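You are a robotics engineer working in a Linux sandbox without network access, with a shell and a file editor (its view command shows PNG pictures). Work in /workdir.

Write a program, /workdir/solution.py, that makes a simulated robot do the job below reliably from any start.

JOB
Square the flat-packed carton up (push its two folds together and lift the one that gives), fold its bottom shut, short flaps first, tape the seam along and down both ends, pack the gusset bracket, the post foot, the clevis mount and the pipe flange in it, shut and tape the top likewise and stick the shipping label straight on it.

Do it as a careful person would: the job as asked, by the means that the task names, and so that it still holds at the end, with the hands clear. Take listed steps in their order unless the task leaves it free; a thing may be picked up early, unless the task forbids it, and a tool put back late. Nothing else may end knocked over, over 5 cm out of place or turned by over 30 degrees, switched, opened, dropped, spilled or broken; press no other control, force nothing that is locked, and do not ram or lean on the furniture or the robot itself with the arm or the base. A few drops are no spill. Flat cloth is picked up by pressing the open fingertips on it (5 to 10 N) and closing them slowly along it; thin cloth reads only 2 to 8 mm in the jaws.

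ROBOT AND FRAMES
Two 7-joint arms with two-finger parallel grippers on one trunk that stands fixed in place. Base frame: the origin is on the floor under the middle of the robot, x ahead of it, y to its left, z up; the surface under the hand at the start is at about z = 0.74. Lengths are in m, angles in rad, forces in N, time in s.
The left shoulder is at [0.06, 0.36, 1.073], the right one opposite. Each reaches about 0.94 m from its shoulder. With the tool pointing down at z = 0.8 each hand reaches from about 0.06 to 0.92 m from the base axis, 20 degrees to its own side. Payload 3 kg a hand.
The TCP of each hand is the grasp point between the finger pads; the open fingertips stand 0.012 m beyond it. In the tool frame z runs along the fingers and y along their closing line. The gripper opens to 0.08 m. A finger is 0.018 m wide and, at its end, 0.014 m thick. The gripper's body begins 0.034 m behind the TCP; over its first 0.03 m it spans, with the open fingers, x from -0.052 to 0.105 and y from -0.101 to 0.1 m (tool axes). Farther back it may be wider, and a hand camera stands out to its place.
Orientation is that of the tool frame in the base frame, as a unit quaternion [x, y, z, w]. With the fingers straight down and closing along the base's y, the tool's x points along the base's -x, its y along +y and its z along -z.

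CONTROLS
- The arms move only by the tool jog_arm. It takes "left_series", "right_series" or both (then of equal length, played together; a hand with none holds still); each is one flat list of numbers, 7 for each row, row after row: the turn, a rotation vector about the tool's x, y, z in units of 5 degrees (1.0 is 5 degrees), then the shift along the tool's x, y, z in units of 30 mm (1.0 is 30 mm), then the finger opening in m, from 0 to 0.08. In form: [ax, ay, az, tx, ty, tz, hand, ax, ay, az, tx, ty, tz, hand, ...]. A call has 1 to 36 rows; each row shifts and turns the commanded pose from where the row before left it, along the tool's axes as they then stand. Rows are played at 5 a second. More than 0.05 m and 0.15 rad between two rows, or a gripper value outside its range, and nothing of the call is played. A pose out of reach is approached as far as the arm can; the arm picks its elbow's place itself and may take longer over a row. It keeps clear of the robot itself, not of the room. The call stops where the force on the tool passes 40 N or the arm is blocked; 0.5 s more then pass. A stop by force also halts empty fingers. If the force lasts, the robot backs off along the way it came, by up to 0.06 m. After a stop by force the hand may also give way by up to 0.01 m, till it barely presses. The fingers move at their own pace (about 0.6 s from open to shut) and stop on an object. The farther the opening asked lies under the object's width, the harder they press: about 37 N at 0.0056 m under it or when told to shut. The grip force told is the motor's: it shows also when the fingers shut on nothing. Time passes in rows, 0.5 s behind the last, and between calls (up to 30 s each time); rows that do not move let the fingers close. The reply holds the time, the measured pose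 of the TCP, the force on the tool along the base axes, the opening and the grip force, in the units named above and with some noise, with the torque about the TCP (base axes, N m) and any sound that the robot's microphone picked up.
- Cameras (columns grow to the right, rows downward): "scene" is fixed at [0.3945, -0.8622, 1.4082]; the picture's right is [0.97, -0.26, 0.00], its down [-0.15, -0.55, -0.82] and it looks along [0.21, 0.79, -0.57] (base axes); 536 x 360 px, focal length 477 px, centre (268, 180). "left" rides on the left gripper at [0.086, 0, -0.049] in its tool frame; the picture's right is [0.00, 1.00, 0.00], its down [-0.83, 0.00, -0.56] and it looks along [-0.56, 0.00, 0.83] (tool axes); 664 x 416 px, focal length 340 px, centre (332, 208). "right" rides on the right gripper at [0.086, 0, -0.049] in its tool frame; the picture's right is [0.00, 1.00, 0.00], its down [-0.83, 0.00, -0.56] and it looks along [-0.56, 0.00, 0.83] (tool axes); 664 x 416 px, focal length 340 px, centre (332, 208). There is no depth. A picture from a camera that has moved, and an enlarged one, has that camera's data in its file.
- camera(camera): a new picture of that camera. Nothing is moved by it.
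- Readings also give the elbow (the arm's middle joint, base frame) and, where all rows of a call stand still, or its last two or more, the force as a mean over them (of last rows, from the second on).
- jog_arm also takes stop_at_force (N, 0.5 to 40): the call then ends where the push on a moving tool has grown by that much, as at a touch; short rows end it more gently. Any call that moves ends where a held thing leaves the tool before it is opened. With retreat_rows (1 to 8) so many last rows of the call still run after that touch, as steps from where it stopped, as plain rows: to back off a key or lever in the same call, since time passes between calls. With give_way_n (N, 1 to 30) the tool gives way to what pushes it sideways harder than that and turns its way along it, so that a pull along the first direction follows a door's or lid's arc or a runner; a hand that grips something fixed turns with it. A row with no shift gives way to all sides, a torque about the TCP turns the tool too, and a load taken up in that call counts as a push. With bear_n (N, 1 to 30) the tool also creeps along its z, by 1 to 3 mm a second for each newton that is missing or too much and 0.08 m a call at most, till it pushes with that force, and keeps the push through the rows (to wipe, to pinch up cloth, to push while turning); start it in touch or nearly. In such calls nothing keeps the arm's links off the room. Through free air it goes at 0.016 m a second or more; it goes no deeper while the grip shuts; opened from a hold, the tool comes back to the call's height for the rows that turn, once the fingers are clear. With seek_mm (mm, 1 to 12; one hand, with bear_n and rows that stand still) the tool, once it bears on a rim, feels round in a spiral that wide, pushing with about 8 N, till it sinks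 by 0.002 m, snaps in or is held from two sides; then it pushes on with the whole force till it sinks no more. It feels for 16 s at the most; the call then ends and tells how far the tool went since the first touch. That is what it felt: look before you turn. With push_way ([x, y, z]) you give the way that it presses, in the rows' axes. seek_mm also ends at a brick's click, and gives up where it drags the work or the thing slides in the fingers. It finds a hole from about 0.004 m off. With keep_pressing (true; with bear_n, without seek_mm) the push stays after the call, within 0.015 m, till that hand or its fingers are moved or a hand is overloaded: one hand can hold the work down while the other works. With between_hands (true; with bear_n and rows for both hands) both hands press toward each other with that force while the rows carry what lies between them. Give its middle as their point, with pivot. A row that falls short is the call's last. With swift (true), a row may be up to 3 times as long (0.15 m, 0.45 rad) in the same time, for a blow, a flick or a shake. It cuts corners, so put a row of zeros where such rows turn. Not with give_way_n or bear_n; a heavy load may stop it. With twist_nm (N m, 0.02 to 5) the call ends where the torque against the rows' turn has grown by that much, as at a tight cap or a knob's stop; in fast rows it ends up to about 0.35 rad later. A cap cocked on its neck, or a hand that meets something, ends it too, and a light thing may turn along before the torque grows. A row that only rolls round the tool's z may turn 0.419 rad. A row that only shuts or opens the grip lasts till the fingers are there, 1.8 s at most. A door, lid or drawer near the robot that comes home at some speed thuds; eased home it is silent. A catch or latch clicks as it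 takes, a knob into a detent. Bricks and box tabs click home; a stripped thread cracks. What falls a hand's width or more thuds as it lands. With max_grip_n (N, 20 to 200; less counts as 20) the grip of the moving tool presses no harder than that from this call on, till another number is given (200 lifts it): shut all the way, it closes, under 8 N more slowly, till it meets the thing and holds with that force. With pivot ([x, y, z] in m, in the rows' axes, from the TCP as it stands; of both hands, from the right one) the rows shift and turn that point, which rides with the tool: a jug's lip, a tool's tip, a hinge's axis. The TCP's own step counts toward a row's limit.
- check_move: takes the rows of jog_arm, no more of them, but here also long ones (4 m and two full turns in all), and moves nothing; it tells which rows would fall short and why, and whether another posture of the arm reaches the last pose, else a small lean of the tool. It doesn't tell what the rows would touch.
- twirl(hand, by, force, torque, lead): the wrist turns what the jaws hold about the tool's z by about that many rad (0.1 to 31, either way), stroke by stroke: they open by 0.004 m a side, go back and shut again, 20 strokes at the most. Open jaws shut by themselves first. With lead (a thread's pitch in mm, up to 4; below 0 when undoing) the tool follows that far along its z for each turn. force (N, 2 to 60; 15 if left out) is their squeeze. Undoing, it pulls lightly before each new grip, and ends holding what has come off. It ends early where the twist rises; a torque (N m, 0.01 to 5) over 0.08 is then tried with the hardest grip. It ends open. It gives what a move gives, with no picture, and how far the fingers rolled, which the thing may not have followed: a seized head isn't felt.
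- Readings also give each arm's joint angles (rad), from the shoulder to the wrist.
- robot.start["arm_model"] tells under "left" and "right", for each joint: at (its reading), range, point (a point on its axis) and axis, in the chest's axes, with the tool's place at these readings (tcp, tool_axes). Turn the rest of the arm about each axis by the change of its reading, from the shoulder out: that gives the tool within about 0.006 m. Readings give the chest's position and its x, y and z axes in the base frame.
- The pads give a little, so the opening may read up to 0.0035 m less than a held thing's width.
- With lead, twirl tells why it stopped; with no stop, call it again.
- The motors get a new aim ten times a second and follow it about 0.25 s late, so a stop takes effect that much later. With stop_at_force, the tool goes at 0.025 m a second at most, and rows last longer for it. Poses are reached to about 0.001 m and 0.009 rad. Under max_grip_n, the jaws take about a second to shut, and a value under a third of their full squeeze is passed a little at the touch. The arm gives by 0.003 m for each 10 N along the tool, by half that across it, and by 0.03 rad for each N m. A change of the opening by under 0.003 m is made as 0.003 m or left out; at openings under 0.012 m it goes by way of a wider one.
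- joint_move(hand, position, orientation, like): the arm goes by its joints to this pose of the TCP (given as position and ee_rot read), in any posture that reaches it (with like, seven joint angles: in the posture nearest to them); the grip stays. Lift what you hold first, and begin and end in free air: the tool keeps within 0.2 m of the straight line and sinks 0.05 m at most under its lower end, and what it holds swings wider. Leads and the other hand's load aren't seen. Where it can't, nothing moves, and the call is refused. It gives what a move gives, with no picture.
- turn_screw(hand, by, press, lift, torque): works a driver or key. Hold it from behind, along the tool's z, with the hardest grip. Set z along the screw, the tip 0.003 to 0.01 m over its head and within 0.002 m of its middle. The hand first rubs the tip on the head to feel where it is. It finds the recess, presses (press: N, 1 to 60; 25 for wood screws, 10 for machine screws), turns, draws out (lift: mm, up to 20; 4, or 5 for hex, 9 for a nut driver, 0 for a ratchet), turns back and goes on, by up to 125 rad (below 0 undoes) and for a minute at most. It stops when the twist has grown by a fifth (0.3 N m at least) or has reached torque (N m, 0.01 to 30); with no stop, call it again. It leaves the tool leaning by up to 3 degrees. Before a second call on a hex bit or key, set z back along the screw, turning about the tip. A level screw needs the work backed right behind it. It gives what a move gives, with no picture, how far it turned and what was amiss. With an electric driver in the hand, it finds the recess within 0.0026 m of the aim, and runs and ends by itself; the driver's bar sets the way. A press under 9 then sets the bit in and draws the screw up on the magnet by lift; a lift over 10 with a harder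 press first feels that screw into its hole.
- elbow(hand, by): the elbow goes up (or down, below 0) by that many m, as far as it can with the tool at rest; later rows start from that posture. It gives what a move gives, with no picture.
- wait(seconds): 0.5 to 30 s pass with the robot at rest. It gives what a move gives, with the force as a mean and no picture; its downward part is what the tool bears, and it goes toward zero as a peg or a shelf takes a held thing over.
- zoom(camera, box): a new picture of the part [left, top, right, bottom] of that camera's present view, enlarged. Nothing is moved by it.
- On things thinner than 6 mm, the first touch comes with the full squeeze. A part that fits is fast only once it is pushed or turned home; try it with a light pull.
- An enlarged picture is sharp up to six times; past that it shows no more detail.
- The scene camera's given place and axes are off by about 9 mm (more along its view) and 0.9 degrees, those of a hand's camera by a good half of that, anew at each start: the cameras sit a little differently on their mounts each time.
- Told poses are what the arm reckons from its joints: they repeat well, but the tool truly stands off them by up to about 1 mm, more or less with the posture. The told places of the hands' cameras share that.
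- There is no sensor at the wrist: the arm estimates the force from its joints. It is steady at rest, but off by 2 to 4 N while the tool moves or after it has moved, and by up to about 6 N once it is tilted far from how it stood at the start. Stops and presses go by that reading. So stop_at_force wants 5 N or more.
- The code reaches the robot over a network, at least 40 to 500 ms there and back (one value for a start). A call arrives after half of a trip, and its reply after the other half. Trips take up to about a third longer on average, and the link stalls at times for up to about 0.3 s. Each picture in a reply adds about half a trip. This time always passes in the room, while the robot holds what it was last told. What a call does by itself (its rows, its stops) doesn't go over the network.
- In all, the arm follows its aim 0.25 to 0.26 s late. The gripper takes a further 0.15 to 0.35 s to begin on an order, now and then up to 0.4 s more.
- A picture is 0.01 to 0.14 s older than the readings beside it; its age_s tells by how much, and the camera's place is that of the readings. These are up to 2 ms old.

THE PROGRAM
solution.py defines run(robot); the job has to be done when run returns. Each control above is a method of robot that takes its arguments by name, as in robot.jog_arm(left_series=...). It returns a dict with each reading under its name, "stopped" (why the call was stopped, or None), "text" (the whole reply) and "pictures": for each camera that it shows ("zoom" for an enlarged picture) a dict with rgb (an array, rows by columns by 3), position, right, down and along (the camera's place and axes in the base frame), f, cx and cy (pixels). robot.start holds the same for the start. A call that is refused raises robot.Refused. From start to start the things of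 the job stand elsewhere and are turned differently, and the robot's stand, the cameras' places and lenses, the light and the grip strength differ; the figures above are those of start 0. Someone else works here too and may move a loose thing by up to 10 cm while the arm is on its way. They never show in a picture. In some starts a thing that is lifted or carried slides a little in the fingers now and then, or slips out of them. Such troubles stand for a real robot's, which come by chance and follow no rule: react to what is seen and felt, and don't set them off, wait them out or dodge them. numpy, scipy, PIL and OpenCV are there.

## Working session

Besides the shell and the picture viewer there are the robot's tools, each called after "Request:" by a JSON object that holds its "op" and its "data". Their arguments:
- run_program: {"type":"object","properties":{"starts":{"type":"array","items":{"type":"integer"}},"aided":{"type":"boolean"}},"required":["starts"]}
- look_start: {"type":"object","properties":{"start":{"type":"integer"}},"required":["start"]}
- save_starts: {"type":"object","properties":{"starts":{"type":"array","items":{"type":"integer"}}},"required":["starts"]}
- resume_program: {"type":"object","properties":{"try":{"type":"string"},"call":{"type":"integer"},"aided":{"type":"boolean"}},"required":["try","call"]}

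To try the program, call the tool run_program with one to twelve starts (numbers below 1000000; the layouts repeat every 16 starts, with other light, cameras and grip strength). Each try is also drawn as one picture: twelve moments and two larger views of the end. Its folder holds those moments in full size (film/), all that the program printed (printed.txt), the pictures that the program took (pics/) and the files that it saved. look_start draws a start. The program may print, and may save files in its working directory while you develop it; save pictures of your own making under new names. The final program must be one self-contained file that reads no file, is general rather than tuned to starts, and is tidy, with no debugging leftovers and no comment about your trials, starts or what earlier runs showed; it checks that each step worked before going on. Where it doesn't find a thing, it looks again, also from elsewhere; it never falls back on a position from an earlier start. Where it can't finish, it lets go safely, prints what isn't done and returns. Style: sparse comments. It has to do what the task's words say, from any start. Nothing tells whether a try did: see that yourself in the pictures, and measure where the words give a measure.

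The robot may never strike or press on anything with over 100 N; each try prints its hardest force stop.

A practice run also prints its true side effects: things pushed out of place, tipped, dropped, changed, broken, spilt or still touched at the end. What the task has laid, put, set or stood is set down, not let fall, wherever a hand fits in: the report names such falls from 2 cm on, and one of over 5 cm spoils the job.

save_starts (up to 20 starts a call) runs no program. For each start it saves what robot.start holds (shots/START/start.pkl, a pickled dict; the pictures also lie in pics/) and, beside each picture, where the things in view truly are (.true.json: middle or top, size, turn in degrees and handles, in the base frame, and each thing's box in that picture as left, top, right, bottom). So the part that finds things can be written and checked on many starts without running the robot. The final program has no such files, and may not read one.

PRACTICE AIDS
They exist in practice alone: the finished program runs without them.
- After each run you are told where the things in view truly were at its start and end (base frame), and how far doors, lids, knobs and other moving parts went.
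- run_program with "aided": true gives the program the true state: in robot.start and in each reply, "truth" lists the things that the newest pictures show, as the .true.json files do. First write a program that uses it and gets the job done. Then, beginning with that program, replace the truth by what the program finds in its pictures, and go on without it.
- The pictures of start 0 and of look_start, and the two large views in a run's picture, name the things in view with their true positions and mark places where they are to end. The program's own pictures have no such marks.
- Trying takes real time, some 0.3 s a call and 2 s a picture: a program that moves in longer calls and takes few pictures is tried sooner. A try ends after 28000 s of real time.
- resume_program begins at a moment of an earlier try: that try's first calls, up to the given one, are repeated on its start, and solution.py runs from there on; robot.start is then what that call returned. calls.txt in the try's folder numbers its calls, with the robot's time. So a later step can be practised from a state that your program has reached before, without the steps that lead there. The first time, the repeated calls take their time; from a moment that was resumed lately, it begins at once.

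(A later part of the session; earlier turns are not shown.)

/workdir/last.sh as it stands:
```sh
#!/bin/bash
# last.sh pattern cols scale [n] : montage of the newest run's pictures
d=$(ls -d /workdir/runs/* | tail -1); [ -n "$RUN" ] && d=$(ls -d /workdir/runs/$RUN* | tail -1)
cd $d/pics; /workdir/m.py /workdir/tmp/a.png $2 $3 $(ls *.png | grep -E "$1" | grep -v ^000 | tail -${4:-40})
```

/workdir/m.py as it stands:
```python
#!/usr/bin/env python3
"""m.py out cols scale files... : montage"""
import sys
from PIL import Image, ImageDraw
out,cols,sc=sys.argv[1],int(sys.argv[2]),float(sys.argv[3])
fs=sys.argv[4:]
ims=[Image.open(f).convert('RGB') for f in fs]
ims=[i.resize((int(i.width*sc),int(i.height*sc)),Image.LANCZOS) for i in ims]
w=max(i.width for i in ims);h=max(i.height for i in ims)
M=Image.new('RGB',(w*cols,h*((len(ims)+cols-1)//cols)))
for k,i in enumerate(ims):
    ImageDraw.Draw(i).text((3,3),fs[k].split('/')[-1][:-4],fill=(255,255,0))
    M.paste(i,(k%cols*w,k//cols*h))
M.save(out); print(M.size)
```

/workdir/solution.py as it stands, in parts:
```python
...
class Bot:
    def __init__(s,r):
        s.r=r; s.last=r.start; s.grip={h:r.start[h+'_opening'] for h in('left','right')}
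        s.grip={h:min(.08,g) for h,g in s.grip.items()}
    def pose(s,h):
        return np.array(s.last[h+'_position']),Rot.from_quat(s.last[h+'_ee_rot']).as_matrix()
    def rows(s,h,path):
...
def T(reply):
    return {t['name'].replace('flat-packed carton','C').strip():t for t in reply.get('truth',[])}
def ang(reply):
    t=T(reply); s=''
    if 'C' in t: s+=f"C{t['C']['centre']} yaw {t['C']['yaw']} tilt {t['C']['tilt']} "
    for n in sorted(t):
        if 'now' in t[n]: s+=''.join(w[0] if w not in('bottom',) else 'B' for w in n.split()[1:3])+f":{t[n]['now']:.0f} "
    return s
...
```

View /workdir/tmp/a.png

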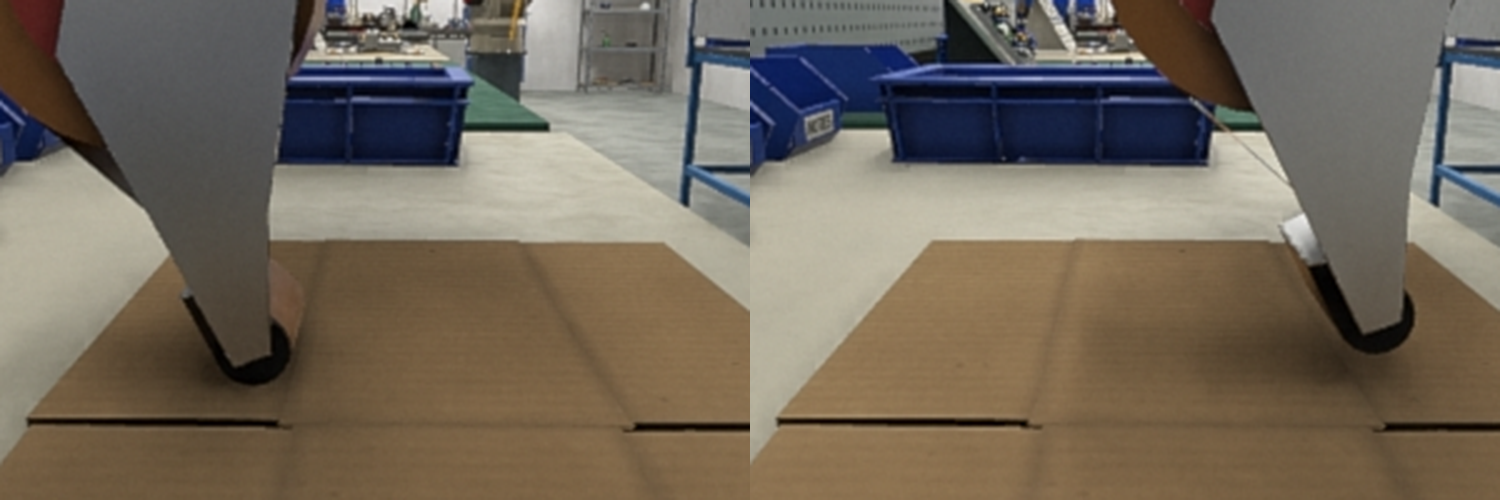

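```bash
cd /workdir
cat > lib1.py <<'E'
import numpy as np, cv2
from scipy.spatial.transform import Rotation as Rot
X,Y,Z=np.eye(3)
HANDS=('left','right')
def vec(*a): return np.array(a,float)
def unit(v):
    v=np.asarray(v,float); return v/np.linalg.norm(v)
def frame(z,y):
    z=unit(z); y=unit(np.asarray(y,float)-z*np.dot(y,z)); return np.column_stack([np.cross(y,z),y,z])
def rot(ax,deg): return Rot.from_rotvec(unit(ax)*np.radians(deg)).as_matrix()
DOWN=frame(-Z,Y)
def yawed(deg): return rot(Z,deg)@DOWN
def sin(d): return np.sin(np.radians(d))
def cos(d): return np.cos(np.radians(d))
class Bot:
    def __init__(s,r):
        s.r=r; s.last=r.start
        s.grip={h:float(np.clip(r.start[h+'_opening'],0,.08)) for h in HANDS}
        s.cmd={h:s.pose(h) for h in HANDS}
    def pose(s,h):
        return np.array(s.last[h+'_position']),Rot.from_quat(s.last[h+'_ee_rot']).as_matrix()
    def force(s,h): return np.array(s.last[h+'_force'])
    def sync(s,*hs):
        for h in hs: s.cmd[h]=s.pose(h)
    def rows(s,h,path):
        p,R=s.cmd[h]; out=[]
        for q,Q,g in path:
            out+= list(Rot.from_matrix(R.T@Q).as_rotvec()/np.radians(5))+list(R.T@(q-p)/.03)+[g]
            p,R=q,Q
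        return [float(x) for x in out]
    def go(s,step=.045,turn=.14,tip={},kw={},**T):
        """T[hand] = waypoint or list of them; waypoint=(point,R[,grip]); tip[hand]=tool point that is meant"""
        T={h:list(t) if isinstance(t,list) else [t] for h,t in T.items()}
        m=max(map(len,T.values())); paths={h:[] for h in T}; off={h:np.array(tip.get(h,(0,0,0)),float) for h in T}
        cur={h:(s.cmd[h][0]+s.cmd[h][1]@off[h],s.cmd[h][1],s.grip[h]) for h in T}
        for i in range(m):
            n=1; nxt={}
            for h in T:
                w=T[h][min(i,len(T[h])-1)]; p,R,g=cur[h]
                q=p if w[0] is None else np.array(w[0],float); Q=R if len(w)<2 or w[1] is None else w[1]
                nxt[h]=(q,Q,w[2] if len(w)>2 else g); a=Rot.from_matrix(R.T@Q).magnitude(); d=np.linalg.norm(q-p)
                n=max(n,int(np.ceil(max(d/step,a/turn,(d+a*np.linalg.norm(off[h]))/.048)-1e-9)))
            for h in T:
                p,R,_=cur[h]; q,Q,g=nxt[h]; rv=Rot.from_matrix(R.T@Q).as_rotvec()
                for k in range(1,n+1):
                    M=R@Rot.from_rotvec(rv*k/n).as_matrix(); paths[h].append((p+(q-p)*k/n-M@off[h],M,g))
            cur=nxt
        return s.play(paths,**kw)
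    def play(s,paths,**kw):
        n=len(next(iter(paths.values())))
        for i in range(0,n,36):
            part={h:paths[h][i:i+36] for h in paths}
            s.last=s.r.jog_arm(**{h+'_series':s.rows(h,part[h]) for h in paths},**kw)
            s.note()
            for h in paths: s.grip[h]=part[h][-1][2]
            if s.last['stopped']:
                s.sync(*paths); break
            for h in paths: s.cmd[h]=part[h][-1][:2]
        return s.last
    def note(s):
        for l in s.last['text'].split('\n'):
            if not l.startswith(('left_','right_','time','chest')) and 'joints allow' not in l: print('   >',l[:110])
    def show(s,tag=''):
        L=s.last
        print(tag,'t%.0f'%L['time'],*[f"{h[0]}:{(np.array(L[h+'_position'])*1000).round().astype(int)} e{((s.pose(h)[0]-s.cmd[h][0])*1000).round().astype(int)} F{np.round(L[h+'_force']).astype(int)}" for h in HANDS],ang(L))
    def pic(s,cam):
        r=s.r.camera(camera=cam); s.last=dict(s.last,truth=r.get('truth',[])); return r['pictures'][cam]
def cam_pose(eye,target,right):
    a=unit(np.array(target)-np.array(eye)); r=unit(np.array(right,float)-a*np.dot(a,right)); d=np.cross(a,r)
    C=np.column_stack([r,d,a]); Ct=np.column_stack([[0,1,0],unit([-.8275,0,-.5614]),unit([-.5614,0,.8275])])
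    R=C@Ct.T
    return np.array(eye)-R@np.array([.086,0,-.049]),R
def proj(pic,P):
    d=np.asarray(P,float)-pic['position']; z=d@pic['along']
    return np.stack([pic['cx']+pic['f']*(d@pic['right'])/z,pic['cy']+pic['f']*(d@pic['down'])/z],-1)
def zoom_at(robot,cam,pic,P,size):
    u,v=proj(pic,P); z=(np.array(P)-pic['position'])@pic['along']; h=size*pic['f']/z/2; H,W=pic['rgb'].shape[:2]; w=h*W/H
    return robot.zoom(camera=cam,box=[int(max(0,u-w)),int(max(0,v-h)),int(min(W,u+w)),int(min(H,v+h))])
def T(reply):
    return {t['name'].replace('flat-packed carton','C').strip():t for t in reply.get('truth',[])}
def ang(reply):
    t=T(reply); s=''
    if 'C' in t: s+=f"C{t['C']['centre']} y{t['C']['yaw']:.0f} t{t['C']['tilt']} "
    for n in sorted(t):
        if 'now' in t[n] and (abs(t[n]['now'])>1): s+=''.join(w[0] if w not in('bottom',) else 'B' for w in n.split()[1:3])+f":{t[n]['now']:.0f} "
    return s
ROL=np.array([-.22,-.038,0])
def use(phi,az=90):
    z=vec(cos(az),sin(az),0); x=cos(phi)*Z+sin(phi)*np.cross(Z,z)
    return frame(z,np.cross(z,x))
E
cat > tmp/e1.py <<'E'
def run(robot):
    b=Bot(robot)
    G=rot(Z,5); g=vec(.664,-.573,.769)+G@[-.075,-.017,0]
    b.go(right=(g+.15*Z,G@DOWN,.05),left=([.6,.2,1.05],yawed(-90)))
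    b.go(right=(g,G@DOWN),step=.02); b.go(right=(g,G@DOWN,0.))
    b.go(right=(g+.25*Z,G@DOWN),step=.03)
    P=vec(.645,-.145,.80); tip={'right':ROL}
    b.go(right=(P+.04*Z,use(15)),left=cam_pose([.6,.13,.92],[.6,-.145,.78],X),turn=.1,tip=tip)
    def mv(P,phi,**k):
        b.go(right=(P,use(phi)),tip=tip,step=.006,turn=.07,**k); b.show(); print('  M',b.last['right_moment'],(b.pose('right')[0]+b.pose('right')[1]@ROL).round(4))
    def look():
        zoom_at(robot,'left',b.pic('left'),[.6,-.145,.77],.13)
    P[2]=.775; mv(P,15); b.pic('left')
    P[2]=.755; mv(P,15); look()
    P[0]-=.02; mv(P,15)
    P[0]-=.02; mv(P,15); look()
    P[0]-=.04; mv(P,15); look()
    P+=[-.01,0,.03]; mv(P,15); look()
    print([n for n in T(b.last)])
E
cat lib1.py tmp/e1.py > solution.py
cat > tmp/e2.py <<'E'
A,B=.21,.15
def diag(th): return np.sqrt(A*A+B*B+2*A*B*cos(th))
def run(robot):
    b=Bot(robot)
    x=.64; z0=.7465; D=yawed(-90); tip={'left':(-.009,0,.004),'right':(.009,0,.004)}
    yl,yr=-.070,-.432
    b.go(left=([x,yl+.008,.9],D,.05),right=([x,yr-.008,.9],D,.05),tip=tip)
    b.go(left=([x,yl+.008,.77],D),right=([x,yr-.008,.77],D),tip=tip)
    b.go(left=([x,yl+.008,z0+.003],D),right=([x,yr-.008,z0+.004],D),tip=tip,step=.008); b.pic('scene'); b.show()
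    b.go(left=([x,yl-.000,z0+.003],D),right=([x,yr+.002,z0+.004],D),tip=tip,step=.003); b.show()
    ym=(yl+yr)/2; d0=yl-yr-.004
    def at(th,el,tl,tr,zl):
        d=diag(th)+d0-.36
        u=vec(0,-cos(el),sin(el)); l=vec(x,ym-u[1]*d/2,zl)
        return (l,rot(X,-tl)@D),(l+u*d,rot(X,tr)@D)
    def seg(*keys):
        L=[];R=[]
        for k0,k1 in zip(keys,keys[1:]):
            n=int(abs(k1[0]-k0[0])/4)+1
            for i in range(1,n+1):
                l,r=at(*(np.array(k0)+(np.array(k1)-k0)*i/n)); L.append(l);R.append(r)
        b.go(left=L,right=R,tip=tip,step=.008,turn=.08); b.show(keys[-1][0])
    K=[(0,0,0,0,.7495),(12,6,0,0,.7495),(25,10,0,5,.752),(45,6,0,10,.795),(70,0,8,15,.846),(90,0,20,20,.872),(110,0,32,20,.89),(130,0,48,20,.90),(145,0,62,20,.90),(120,0,50,20,.893),(100,0,40,20,.876),(80,0,40,20,.862)]
    for k0,k1 in zip(K,K[1:]):
        seg(k0,k1)
        if k1[0] in(45,90,145,100): b.pic('scene')
    b.go(left=(b.cmd['left'][0]+[0,.05,0],None),right=(b.cmd['right'][0]+[0,-.05,0],None),step=.01); b.pic('scene'); b.show()
    for k in range(2):
        b.last=robot.wait(seconds=10); b.show()
E
```

```text
(no output)
```

Request:
{"op": "run_program", "data": {"starts": [10], "aided": true}}

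```text
start 10: the program ran to its end; ended at 29 s after 20 calls; force stops 0; side effects: ship gun is still touched; picture: runs/009_start10/film.png
truly, at the start (base frame, m): flat-packed carton middle [0.64, -0.175, 0.742], turned -90.0 degrees; gusset bracket middle [0.517, 0.029, 0.759], turned -105.0 degrees; flat-packed carton inside top [0.595, -0.175, 0.818], turned -90.0 degrees; post foot middle [0.511, 0.21, 0.759], turned -106.0 degrees; clevis mount middle [0.642, 0.018, 0.759], turned -134.0 degrees; pipe flange middle [0.655, 0.166, 0.758], turned 30.0 degrees; shipping label middle [0.75, 0.06, 0.815], turned -90.0 degrees; flat-packed carton back wall middle [0.64, -0.325, 0.751], turned to 178.0 degrees (shut 90.0, open 0.0); flat-packed carton back bottom flap middle [0.551, -0.325, 0.751], turned to 0.0 degrees (shut 90.0, open 0.0); flat-packed carton back top flap middle [0.729, -0.325, 0.751], turned to 0.0 degrees (shut 90.0, open 0.0); flat-packed carton front bottom flap middle [0.551, -0.175, 0.742], turned to 0.0 degrees (shut 90.0, open 0.0); flat-packed carton left wall middle [0.64, -0.145, 0.748], turned to 2.0 degrees (shut 90.0, open 0.0); flat-packed carton left bottom flap middle [0.555, -0.145, 0.748], turned to 0.0 degrees (shut 90.0, open 0.0); small crate middle [0.71, 0.33, 0.777], turned 1.0 degrees; flat-packed carton front top flap middle [0.729, -0.175, 0.742], turned to 0.0 degrees (shut 90.0, open 0.0); red tape gun middle [0.664, -0.573, 0.769], turned 5.0 degrees
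truly, at the end (base frame, m): flat-packed carton middle [0.64, -0.175, 0.742], turned -90.0 degrees; gusset bracket middle [0.517, 0.029, 0.759], turned -105.0 degrees; flat-packed carton inside top [0.595, -0.175, 0.818], turned -90.0 degrees; clevis mount middle [0.642, 0.018, 0.759], turned -134.0 degrees; pipe flange middle [0.655, 0.166, 0.758], turned 30.0 degrees; shipping label middle [0.75, 0.06, 0.815], turned -90.0 degrees; red tape gun middle [0.572, -0.145, 0.941], turned 2.0 degrees; label feeder middle [0.776, 0.06, 0.777], turned -90.0 degrees; flat-packed carton left wall middle [0.64, -0.145, 0.748], turned to 2.0 degrees (shut 90.0, open 0.0); flat-packed carton left bottom flap middle [0.555, -0.145, 0.748], turned to 0.4 degrees (shut 90.0, open 0.0); flat-packed carton front bottom flap middle [0.551, -0.175, 0.742], turned to 0.0 degrees (shut 90.0, open 0.0); flat-packed carton left top flap middle [0.725, -0.145, 0.748], turned to 0.0 degrees (shut 90.0, open 0.0); flat-packed carton front top flap middle [0.729, -0.175, 0.742], turned to 0.0 degrees (shut 90.0, open 0.0); flat-packed carton back bottom flap middle [0.551, -0.325, 0.751], turned to 0.0 degrees (shut 90.0, open 0.0); flat-packed carton back wall middle [0.64, -0.325, 0.751], turned to 178.0 degrees (shut 90.0, open 0.0); small crate middle [0.71, 0.33, 0.777], turned 1.0 degrees
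truly, parts that move: flat-packed carton back wall turns from 90 (shut) to 0 (open) degrees: 178 at the start, 178 to 178 on the way, 178 at the end; flat-packed carton back bottom flap turns from 90 (shut) to 0 (open) degrees: 0 at the start, 0 to 0 on the way, 0 at the end; flat-packed carton back top flap turns from 90 (shut) to 0 (open) degrees: 0 at the start, 0 to 0 on the way, 0 at the end; flat-packed carton front bottom flap turns from 90 (shut) to 0 (open) degrees: 0 at the start, 0 to 0 on the way, 0 at the end; flat-packed carton left wall turns from 90 (shut) to 0 (open) degrees: 2 at the start, 2 to 2 on the way, 2 at the end; flat-packed carton left bottom flap turns from 90 (shut) to 0 (open) degrees: 0 at the start, 0 to 0.4 on the way, 0.4 at the end; flat-packed carton front top flap turns from 90 (shut) to 0 (open) degrees: 0 at the start, 0 to 0 on the way, 0 at the end; flat-packed carton left top flap turns from 90 (shut) to 0 (open) degrees: 0 at the start, 0 to 0 on the way, 0 at the end
 t18 l:[600  31 918] e[ 0  0 -1] F[ 0  0 -1] r:[ 625 -145  998] e[0 0 1] F[-2 -6 -3] C[0.64, -0.175, 0.742] y-90 t0 bw:178 lw:2 
  M [-0.25, 0.6, -0.19] [ 0.6451 -0.1447  0.7758]
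 t20 l:[600  31 918] e[ 0  0 -1] F[ 0  0 -1] r:[ 625 -145  980] e[0 0 2] F[-4 -6  5] C[0.64, -0.175, 0.742] y-90 t0 bw:178 lw:2 
  M [-0.61, 0.53, -0.37] [ 0.6461 -0.1442  0.7573]
 t22 l:[600  31 918] e[ 0  0 -1] F[ 0  0 -1] r:[ 605 -145  980] e[1 0 2] F[-1 -4  6] C[0.64, -0.175, 0.742] y-90 t0 bw:178 lw:2 
  M [-0.42, 0.21, -0.12] [ 0.6281 -0.145   0.7574]
 t23 l:[600  31 918] e[ 0  0 -1] F[0 0 0] r:[ 585 -145  979] e[1 0 2] F[-2 -4  5] C[0.64, -0.175, 0.742] y-90 t0 bw:178 lw:2 
  M [-0.22, 0.32, -0.22] [ 0.6081 -0.1448  0.7573]
 t26 l:[600  31 918] e[ 0  0 -1] F[0 0 0] r:[ 546 -145  980] e[1 0 2] F[ 0 -4  3] C[0.64, -0.175, 0.742] y-90 t0 bw:178 lw:2 
  M [-0.51, 0.32, -0.09] [ 0.5671 -0.1444  0.7574]
 t28 l:[600  31 918] e[ 0  0 -1] F[ 0  0 -1] r:[ 535 -145 1009] e[0 0 1] F[-3 -6 -4] C[0.64, -0.175, 0.742] y-90 t0 bw:178 lw:2 
  M [-0.14, 0.56, -0.49] [ 0.5554 -0.1447  0.7865]
['C', 'gusset bracket', 'C inside', 'post foot', 'clevis mount', 'pipe flange', 'shipping label', 'red tape gun', 'label feeder', 'C left wall', 'C left bottom flap', 'C front bottom flap', 'C left top flap', 'C front top flap', 'C back bottom flap', 'C back wall']
```

```bash
cd /workdir; ./last.sh 'zoom' 2 .8; cp tmp/a.png tmp/b.png; cat lib1.py tmp/e2.py > solution.py
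```

```text
(1062, 664)
```

Request:
{"op": "run_program", "data": {"starts": [10], "aided": true}}

```text
start 10: the program ran to its end; ended at 53 s after 24 calls; force stops 0; side effects: none; picture: runs/010_start10/film.png
truly, at the start (base frame, m): flat-packed carton middle [0.64, -0.175, 0.742], turned -90.0 degrees; gusset bracket middle [0.517, 0.029, 0.759], turned -105.0 degrees; flat-packed carton inside top [0.595, -0.175, 0.818], turned -90.0 degrees; post foot middle [0.511, 0.21, 0.759], turned -106.0 degrees; clevis mount middle [0.642, 0.018, 0.759], turned -134.0 degrees; pipe flange middle [0.655, 0.166, 0.758], turned 30.0 degrees; shipping label middle [0.75, 0.06, 0.815], turned -90.0 degrees; flat-packed carton back wall middle [0.64, -0.325, 0.751], turned to 178.0 degrees (shut 90.0, open 0.0); flat-packed carton back bottom flap middle [0.551, -0.325, 0.751], turned to 0.0 degrees (shut 90.0, open 0.0); flat-packed carton back top flap middle [0.729, -0.325, 0.751], turned to 0.0 degrees (shut 90.0, open 0.0); flat-packed carton front bottom flap middle [0.551, -0.175, 0.742], turned to 0.0 degrees (shut 90.0, open 0.0); flat-packed carton left wall middle [0.64, -0.145, 0.748], turned to 2.0 degrees (shut 90.0, open 0.0); flat-packed carton left bottom flap middle [0.555, -0.145, 0.748], turned to 0.0 degrees (shut 90.0, open 0.0); small crate middle [0.71, 0.33, 0.777], turned 1.0 degrees; flat-packed carton front top flap middle [0.729, -0.175, 0.742], turned to 0.0 degrees (shut 90.0, open 0.0); red tape gun middle [0.664, -0.573, 0.769], turned 5.0 degrees
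truly, at the end (base frame, m): flat-packed carton middle [0.639, -0.183, 0.742], turned -90.0 degrees; gusset bracket middle [0.517, 0.029, 0.759], turned -105.0 degrees; post foot middle [0.511, 0.21, 0.759], turned -106.0 degrees; clevis mount middle [0.642, 0.018, 0.759], turned -134.0 degrees; pipe flange middle [0.655, 0.166, 0.758], turned 30.0 degrees; shipping label middle [0.75, 0.06, 0.815], turned -90.0 degrees; flat-packed carton left wall middle [0.639, -0.153, 0.748], turned to 2.0 degrees (shut 90.0, open 0.0); red tape gun middle [0.664, -0.573, 0.769], turned 5.0 degrees; flat-packed carton back wall middle [0.639, -0.333, 0.751], turned to 178.0 degrees (shut 90.0, open 0.0); flat-packed carton left bottom flap middle [0.554, -0.153, 0.748], turned to 0.0 degrees (shut 90.0, open 0.0); flat-packed carton left top flap middle [0.724, -0.153, 0.748], turned to 0.0 degrees (shut 90.0, open 0.0); flat-packed carton back top flap middle [0.728, -0.333, 0.751], turned to 0.0 degrees (shut 90.0, open 0.0); flat-packed carton back bottom flap middle [0.55, -0.333, 0.751], turned to 0.0 degrees (shut 90.0, open 0.0); flat-packed carton front bottom flap middle [0.55, -0.183, 0.742], turned to 0.0 degrees (shut 90.0, open 0.0); flat-packed carton front top flap middle [0.728, -0.184, 0.742], turned to 0.0 degrees (shut 90.0, open 0.0); label feeder middle [0.776, 0.06, 0.777], turned -90.0 degrees
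truly, parts that move: flat-packed carton back wall turns from 90 (shut) to 0 (open) degrees: 178 at the start, 178 to 178 on the way, 178 at the end; flat-packed carton back bottom flap turns from 90 (shut) to 0 (open) degrees: 0 at the start, 0 to 0 on the way, 0 at the end; flat-packed carton back top flap turns from 90 (shut) to 0 (open) degrees: 0 at the start, 0 to 0 on the way, 0 at the end; flat-packed carton front bottom flap turns from 90 (shut) to 0 (open) degrees: 0 at the start, 0 to 0 on the way, 0 at the end; flat-packed carton left wall turns from 90 (shut) to 0 (open) degrees: 2 at the start, 2 to 2 on the way, 2 at the end; flat-packed carton left bottom flap turns from 90 (shut) to 0 (open) degrees: 0 at the start, 0 to 0 on the way, 0 at the end; flat-packed carton front top flap turns from 90 (shut) to 0 (open) degrees: 0 at the start, 0 to 0 on the way, 0 at the end; flat-packed carton left top flap turns from 90 (shut) to 0 (open) degrees: 0 at the start, 0 to 0 on the way, 0 at the end
 t6 l:[640 -53 753] e[0 0 0] F[ 0 -1 -1] r:[ 640 -448  754] e[ 0  1 -1] F[-2 -2  1] C[0.64, -0.175, 0.742] y-90 t0 bw:178 lw:2 
 t8 l:[640 -61 753] e[ 0  0 -1] F[0 0 0] r:[ 640 -438  754] e[ 0  1 -1] F[-3 -2  2] C[0.64, -0.175, 0.742] y-90 t0 bw:178 lw:2 
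12 t10 l:[640 -65 753] e[0 0 0] F[0 0 0] r:[ 640 -437  790] e[ 0  0 -1] F[-2 -1  1] C[0.64, -0.178, 0.742] y-90 t0 bw:178 lw:2 
25 t12 l:[640 -70 756] e[ 0  0 -1] F[ 0  0 -1] r:[ 640 -432  815] e[ 0  1 -1] F[-1 -2  0] C[0.639, -0.183, 0.742] y-90 t0 bw:178 lw:2 
45 t13 l:[640 -77 799] e[0 0 0] F[ 0 -1  0] r:[ 640 -424  831] e[ 0  1 -1] F[-2 -2  1] C[0.639, -0.183, 0.742] y-90 t0 bw:178 lw:2 
70 t16 l:[640 -94 848] e[0 0 0] F[ 0 -1 -1] r:[ 640 -408  847] e[0 0 0] F[-1 -4  2] C[0.639, -0.183, 0.742] y-90 t0 bw:178 lw:2 
90 t18 l:[ 640 -112  873] e[0 1 0] F[1 0 0] r:[ 640 -389  872] e[ 0  0 -1] F[ 0 -2  0] C[0.639, -0.183, 0.742] y-90 t0 bw:178 lw:2 
110 t20 l:[ 640 -135  888] e[0 1 0] F[ 1 -1  0] r:[ 640 -365  891] e[0 1 0] F[-2 -3  1] C[0.639, -0.183, 0.742] y-90 t0 bw:178 lw:2 
130 t22 l:[ 640 -162  896] e[-1  0  1] F[ 0 -1  0] r:[ 640 -341  900] e[ 0  0 -1] F[-1 -2  1] C[0.639, -0.183, 0.742] y-90 t0 bw:178 lw:2 
145 t23 l:[ 641 -182  894] e[1 1 0] F[ 0 -1  0] r:[ 640 -321  900] e[ 0  0 -1] F[0 0 2] C[0.639, -0.183, 0.742] y-90 t0 bw:178 lw:2 
120 t26 l:[ 641 -148  888] e[ 1  1 -1] F[ 0 -1  1] r:[ 640 -353  894] e[0 0 0] F[ 0 -2  3] C[0.639, -0.183, 0.742] y-90 t0 bw:178 lw:2 
100 t28 l:[ 641 -124  873] e[1 1 0] F[ 2 -1  0] r:[ 640 -377  876] e[0 1 0] F[-2 -3  1] C[0.639, -0.183, 0.742] y-90 t0 bw:178 lw:2 
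80 t30 l:[ 640 -103  859] e[0 0 0] F[ 1 -1  1] r:[ 640 -399  862] e[ 0  0 -1] F[-2 -2  1] C[0.639, -0.183, 0.742] y-90 t0 bw:178 lw:2 
 t32 l:[640 -53 859] e[0 0 0] F[2 0 0] r:[ 640 -448  862] e[ 0  1 -1] F[-1 -2  0] C[0.639, -0.183, 0.742] y-90 t0 bw:178 lw:2 
 t42 l:[640 -53 859] e[0 0 0] F[2 0 0] r:[ 640 -448  862] e[ 0  1 -1] F[-1 -2  0] C[0.639, -0.183, 0.742] y-90 t0 bw:178 lw:2 
 t53 l:[640 -53 859] e[0 0 0] F[2 0 0] r:[ 640 -448  862] e[ 0  1 -1] F[-1 -2  0] C[0.639, -0.183, 0.742] y-90 t0 bw:178 lw:2
```

```bash
cd /workdir; ./last.sh 'scene' 3 .9; cat $(ls -d runs/* | tail -1)/printed.txt | head -8
```

```text
(1446, 648)
 t6 l:[640 -53 753] e[0 0 0] F[ 0 -1 -1] r:[ 640 -448  754] e[ 0  1 -1] F[-2 -2  1] C[0.64, -0.175, 0.742] y-90 t0 bw:178 lw:2 
 t8 l:[640 -61 753] e[ 0  0 -1] F[0 0 0] r:[ 640 -438  754] e[ 0  1 -1] F[-3 -2  2] C[0.64, -0.175, 0.742] y-90 t0 bw:178 lw:2 
12 t10 l:[640 -65 753] e[0 0 0] F[0 0 0] r:[ 640 -437  790] e[ 0  0 -1] F[-2 -1  1] C[0.64, -0.178, 0.742] y-90 t0 bw:178 lw:2 
25 t12 l:[640 -70 756] e[ 0  0 -1] F[ 0  0 -1] r:[ 640 -432  815] e[ 0  1 -1] F[-1 -2  0] C[0.639, -0.183, 0.742] y-90 t0 bw:178 lw:2 
45 t13 l:[640 -77 799] e[0 0 0] F[ 0 -1  0] r:[ 640 -424  831] e[ 0  1 -1] F[-2 -2  1] C[0.639, -0.183, 0.742] y-90 t0 bw:178 lw:2 
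70 t16 l:[640 -94 848] e[0 0 0] F[ 0 -1 -1] r:[ 640 -408  847] e[0 0 0] F[-1 -4  2] C[0.639, -0.183, 0.742] y-90 t0 bw:178 lw:2 
90 t18 l:[ 640 -112  873] e[0 1 0] F[1 0 0] r:[ 640 -389  872] e[ 0  0 -1] F[ 0 -2  0] C[0.639, -0.183, 0.742] y-90 t0 bw:178 lw:2 
110 t20 l:[ 640 -135  888] e[0 1 0] F[ 1 -1  0] r:[ 640 -365  891] e[0 1 0] F[-2 -3  1] C[0.639, -0.183, 0.742] y-90 t0 bw:178 lw:2 
```

View /workdir/tmp/b.png

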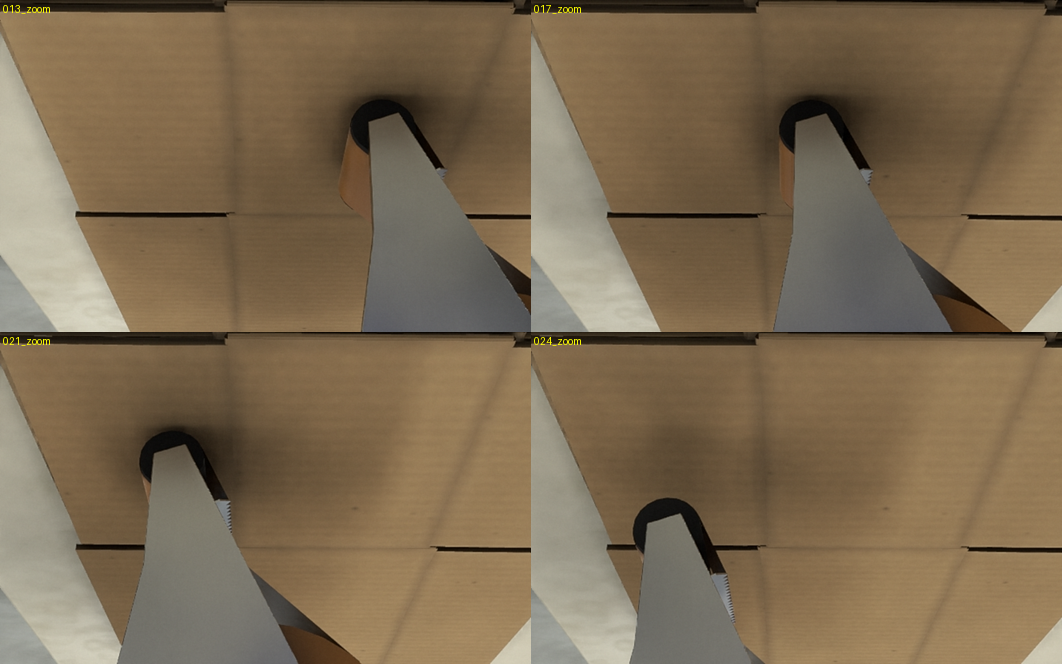

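View /workdir/tmp/a.png

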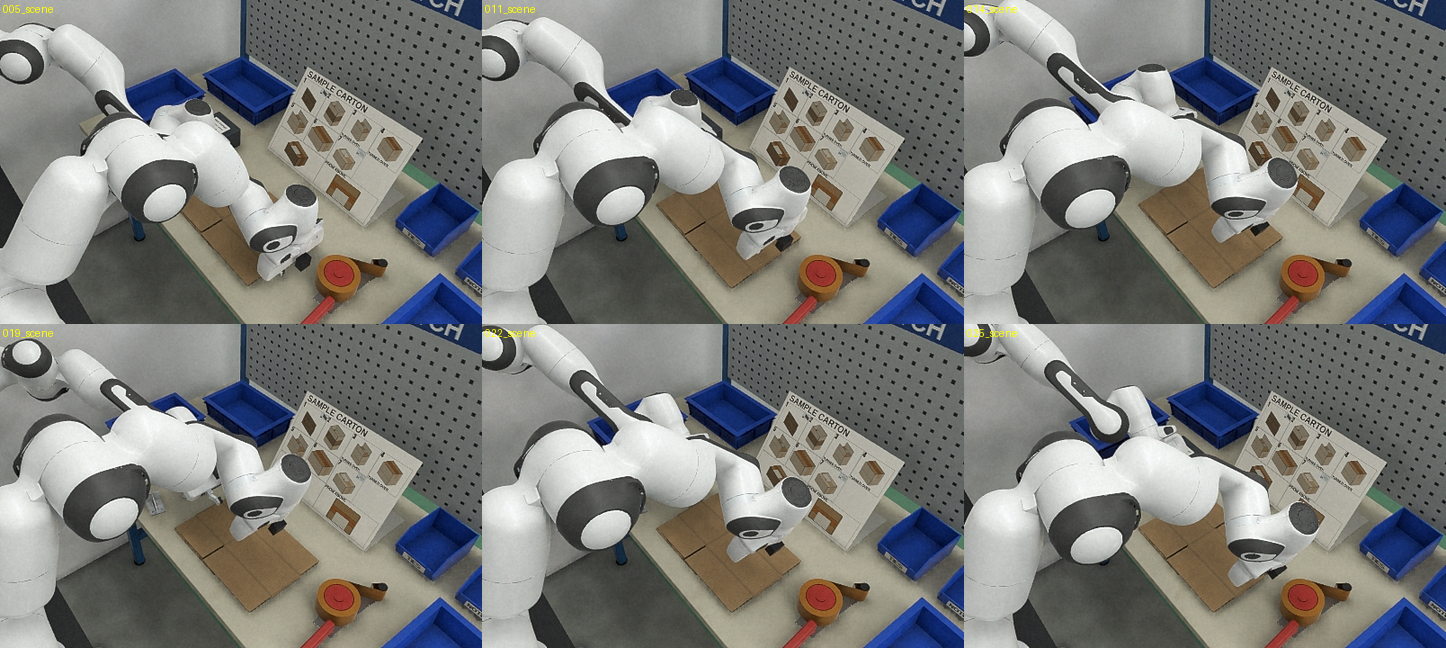

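```bash
cd /workdir; python3 - <<'E'
s=open('tmp/e2.py').read()
s=s.replace("right=([x,yr+.002,z0+.004],D),tip=tip,step=.003); b.show()","right=([x,yr+.008,z0+.004],D),tip=tip,step=.003); b.show()")
s=s.replace("ym=(yl+yr)/2; d0=yl-yr-.004","ym=(yl+yr+.008)/2; d0=yl-yr-.008")
s=s.replace("(25,10,0,5,.752),(45,6,0,10,.795),(70,0,8,15,.846),(90,0,20,20,.872),(110,0,32,20,.89),(130,0,48,20,.90),(145,0,62,20,.90),(120,0,50,20,.893),(100,0,40,20,.876),(80,0,40,20,.862)","(25,12,0,5,.752),(45,10,0,10,.79),(70,0,8,15,.852),(90,0,20,20,.876),(110,0,32,20,.894),(130,0,48,20,.904),(145,0,62,20,.904),(120,0,50,20,.895),(100,0,40,20,.878),(80,0,40,20,.862)")
s=s.replace("if k1[0] in(45,90,145,100)","if k1[0] in(90,145,100)")
open('tmp/e2.py','w').write(s)
E
cat lib1.py tmp/e2.py > solution.py
```

```text
(no output)
```

Request:
{"op": "run_program", "data": {"starts": [10], "aided": true}}

```text
start 10: the program ran to its end; ended at 56 s after 23 calls; force stops 1, the hardest at 41 N; side effects: none; picture: runs/011_start10/film.png
truly, at the start (base frame, m): flat-packed carton middle [0.64, -0.175, 0.742], turned -90.0 degrees; gusset bracket middle [0.517, 0.029, 0.759], turned -105.0 degrees; flat-packed carton inside top [0.595, -0.175, 0.818], turned -90.0 degrees; post foot middle [0.511, 0.21, 0.759], turned -106.0 degrees; clevis mount middle [0.642, 0.018, 0.759], turned -134.0 degrees; pipe flange middle [0.655, 0.166, 0.758], turned 30.0 degrees; shipping label middle [0.75, 0.06, 0.815], turned -90.0 degrees; flat-packed carton back wall middle [0.64, -0.325, 0.751], turned to 178.0 degrees (shut 90.0, open 0.0); flat-packed carton back bottom flap middle [0.551, -0.325, 0.751], turned to 0.0 degrees (shut 90.0, open 0.0); flat-packed carton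 back top flap middle [0.729, -0.325, 0.751], turned to 0.0 degrees (shut 90.0, open 0.0); flat-packed carton front bottom flap middle [0.551, -0.175, 0.742], turned to 0.0 degrees (shut 90.0, open 0.0); flat-packed carton left wall middle [0.64, -0.145, 0.748], turned to 2.0 degrees (shut 90.0, open 0.0); flat-packed carton left bottom flap middle [0.555, -0.145, 0.748], turned to 0.0 degrees (shut 90.0, open 0.0); small crate middle [0.71, 0.33, 0.777], turned 1.0 degrees; flat-packed carton front top flap middle [0.729, -0.175, 0.742], turned to 0.0 degrees (shut 90.0, open 0.0); red tape gun middle [0.664, -0.573, 0.769], turned 5.0 degrees
truly, at the end (base frame, m): flat-packed carton middle [0.644, -0.178, 0.742], turned -90.0 degrees; gusset bracket middle [0.517, 0.029, 0.759], turned -105.0 degrees; post foot middle [0.511, 0.21, 0.759], turned -106.0 degrees; clevis mount middle [0.642, 0.018, 0.759], turned -134.0 degrees; pipe flange middle [0.655, 0.166, 0.758], turned 30.0 degrees; shipping label middle [0.75, 0.06, 0.815], turned -90.0 degrees; flat-packed carton left wall middle [0.644, -0.148, 0.748], turned to 2.0 degrees (shut 90.0, open 0.0); flat-packed carton back wall middle [0.643, -0.328, 0.751], turned to 178.0 degrees (shut 90.0, open 0.0); red tape gun middle [0.664, -0.573, 0.769], turned 5.0 degrees; flat-packed carton left bottom flap middle [0.559, -0.147, 0.748], turned to 0.3 degrees (shut 90.0, open 0.0); flat-packed carton left top flap middle [0.729, -0.148, 0.748], turned to 0.3 degrees (shut 90.0, open 0.0); flat-packed carton back bottom flap middle [0.554, -0.327, 0.751], turned to 0.3 degrees (shut 90.0, open 0.0); flat-packed carton back top flap middle [0.732, -0.328, 0.751], turned to 0.4 degrees (shut 90.0, open 0.0);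 flat-packed carton front bottom flap middle [0.555, -0.177, 0.742], turned to -0.0 degrees (shut 90.0, open 0.0); flat-packed carton front top flap middle [0.733, -0.178, 0.742], turned to 0.0 degrees (shut 90.0, open 0.0); label feeder middle [0.776, 0.06, 0.777], turned -90.0 degrees
truly, parts that move: flat-packed carton back wall turns from 90 (shut) to 0 (open) degrees: 178 at the start, 178 to 178 on the way, 178 at the end; flat-packed carton back bottom flap turns from 90 (shut) to 0 (open) degrees: 0 at the start, 0 to 0.3 on the way, 0.3 at the end; flat-packed carton back top flap turns from 90 (shut) to 0 (open) degrees: 0 at the start, 0 to 0.4 on the way, 0.4 at the end; flat-packed carton front bottom flap turns from 90 (shut) to 0 (open) degrees: 0 at the start, -0.1 to 0 on the way, -0 at the end; flat-packed carton left wall turns from 90 (shut) to 0 (open) degrees: 2 at the start, 2 to 2 on the way, 2 at the end; flat-packed carton left bottom flap turns from 90 (shut) to 0 (open) degrees: 0 at the start, 0 to 0.3 on the way, 0.3 at the end; flat-packed carton front top flap turns from 90 (shut) to 0 (open) degrees: 0 at the start, 0 to 0 on the way, 0 at the end; flat-packed carton left top flap turns from 90 (shut) to 0 (open) degrees: 0 at the start, 0 to 0.3 on the way, 0.3 at the end
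178 lw:2 
 t8 l:[641 -58 753] e[1 3 0] F[0 5 0] r:[ 640 -435  754] e[ 0 -2 -1] F[-2 -7  0] C[0.641, -0.172, 0.742] y-90 t0 bw:178 lw:2 
12 t10 l:[641 -59 753] e[1 4 0] F[0 6 0] r:[ 640 -433  790] e[ 0 -2  0] F[  0 -10   3] C[0.641, -0.172, 0.752] y-90 t6 bw:178 lw:2 
25 t13 l:[641 -61 753] e[ 1  8 -3] F[ 0 11 -1] r:[ 641 -431  828] e[ 1 -5  1] F[  0 -16   3] C[0.642, -0.173, 0.764] y-90 t12 bw:178 lw:2 
45 t15 l:[643 -61 787] e[ 3 16 -7] F[-1 28 -7] r:[ 640 -432  852] e[  0 -15   3] F[ -3 -31   6] C[0.643, -0.173, 0.794] y-90 t11 bw:178 lw:2 
   > stops so far: 1, the hardest at 41 N
   > stopped in row 6 (right hand): the force on the tool passed its limit at 41 N (the readings are from after the
70 t17 l:[645 -60 806] e[0 0 0] F[-1  0 -1] r:[ 641 -433  853] e[0 0 0] F[-2 -2  0] C[0.644, -0.178, 0.743] y-90 t1 bw:178 lw:2 
   > stops so far: 1, the hardest at 41 N
90 t20 l:[ 640 -111  877] e[0 1 1] F[ 0 -1  0] r:[ 640 -384  877] e[ 0 -1  0] F[ 0 -1  0] C[0.644, -0.178, 0.742] y-90 t0 bw:178 lw:2 
   > stops so far: 1, the hardest at 41 N
110 t22 l:[ 640 -132  892] e[0 2 0] F[ 1 -1  0] r:[ 640 -361  895] e[ 0 -1  1] F[-2 -3  0] C[0.644, -0.178, 0.742] y-90 t0 bw:178 lw:2 
   > stops so far: 1, the hardest at 41 N
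130 t24 l:[ 640 -160  900] e[0 0 0] F[0 0 0] r:[ 640 -336  906] e[ 0 -1  1] F[-2 -4  0] C[0.644, -0.178, 0.742] y-90 t0 bw:178 lw:2 
   > stops so far: 1, the hardest at 41 N
145 t26 l:[ 640 -180  899] e[0 1 1] F[0 0 0] r:[ 640 -316  905] e[ 0 -1  1] F[-1 -2  2] C[0.644, -0.178, 0.742] y-90 t0 bw:178 lw:2 
   > stops so far: 1, the hardest at 41 N
120 t28 l:[ 640 -146  891] e[0 1 0] F[ 3 -2  0] r:[ 640 -348  897] e[ 0 -1  1] F[-2 -3  1] C[0.644, -0.178, 0.742] y-90 t0 bw:178 lw:2 
   > stops so far: 1, the hardest at 41 N
100 t30 l:[ 640 -122  876] e[0 1 1] F[ 0 -1  0] r:[ 640 -372  880] e[ 0 -1  1] F[-2 -1  2] C[0.644, -0.178, 0.742] y-90 t0 bw:178 lw:2 
   > stops so far: 1, the hardest at 41 N
80 t32 l:[ 640 -100  860] e[-1  1  0] F[0 0 1] r:[ 640 -394  863] e[ 0 -1  1] F[ 0 -2  2] C[0.644, -0.178, 0.742] y-90 t0 bw:178 lw:2 
   > stops so far: 1, the hardest at 41 N
 t34 l:[639 -50 859] e[-1  1  0] F[0 0 0] r:[ 640 -444  864] e[ 0 -1  1] F[-3 -2 -1] C[0.644, -0.178, 0.742] y-90 t0 bw:178 lw:2 
 t45 l:[640 -50 859] e[-1  1  0] F[0 0 0] r:[ 640 -443  864] e[0 0 1] F[-3 -2 -1] C[0.644, -0.178, 0.742] y-90 t0 bw:178 lw:2 
 t56 l:[640 -50 859] e[-1  1  0] F[0 0 0] r:[ 640 -443  864] e[0 0 1] F[-3 -1 -1] C[0.644, -0.178, 0.742] y-90 t0 bw:178 lw:2
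```

```bash
cd /workdir; sed -i "s/and 'joints allow' not in l:/and 'joints allow' not in l and 'stops so far' not in l:/" lib1.py; cat > tmp/e2.py <<'E'
A,B=.21,.15
def diag(th): return np.sqrt(A*A+B*B+2*A*B*cos(th))
def run(robot):
    b=Bot(robot)
    x=.64; z0=.7465; D=yawed(-90); tip={'left':(-.009,0,.004),'right':(.009,0,.004)}
    yl,yr=-.070,-.429
    b.go(left=([x,yl+.008,.9],D,.05),right=([x,yr-.008,.9],D,.05),tip=tip)
    b.go(left=([x,yl+.008,.77],D),right=([x,yr-.008,.77],D),tip=tip)
    b.go(left=([x,yl+.008,z0+.003],D),right=([x,yr-.008,z0+.003],D),tip=tip,step=.008); b.pic('scene')
    ym=(yl+yr)/2
    def at(th,el,tl,tr,zl,sq):
        d=diag(th)-.001
        u=vec(0,-cos(el),sin(el)); l=vec(x,ym-u[1]*d/2,zl)
        return (l+u*sq/2,rot(X,-tl)@D),(l+u*(d-sq/2),rot(X,tr)@D)
    def seg(k0,k1):
        L=[];R=[]
        n=int(abs(k1[0]-k0[0])/4)+1
        for i in range(1,n+1):
            l,r=at(*(np.array(k0)+(np.array(k1)-k0)*i/n)); L.append(l);R.append(r)
        b.go(left=L,right=R,tip=tip,step=.006,turn=.08); b.show(k1[0])
    K=[(0,0,0,0,.7495,0),(0,0,0,0,.7495,.02),(4,1.7,0,1,.7495,.02),(12,5,0,4,.7495,.02),(25,10.5,0,10,.7495,.012),(45,10,0,10,.79,.008),(70,0,8,15,.852,.006),(90,0,20,20,.876,.006),(110,0,32,20,.894,.006),(130,0,48,20,.904,.006),(145,0,62,20,.904,.006),(120,0,50,20,.895,.0),(100,0,40,20,.878,.0),(80,0,40,20,.862,0)]
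    for k0,k1 in zip(K,K[1:]):
        seg(k0,k1)
        if k1[0]==25 and T(b.last)['C left wall']['now']<5: return
        if k1[0] in(90,145,100): b.pic('scene')
    b.go(left=(b.cmd['left'][0]+[0,.05,0],None),right=(b.cmd['right'][0]+[0,-.05,0],None),step=.01); b.pic('scene'); b.show()
    b.last=robot.wait(seconds=10); b.show()
E
cat lib1.py tmp/e2.py > solution.py
```

```text
(no output)
```

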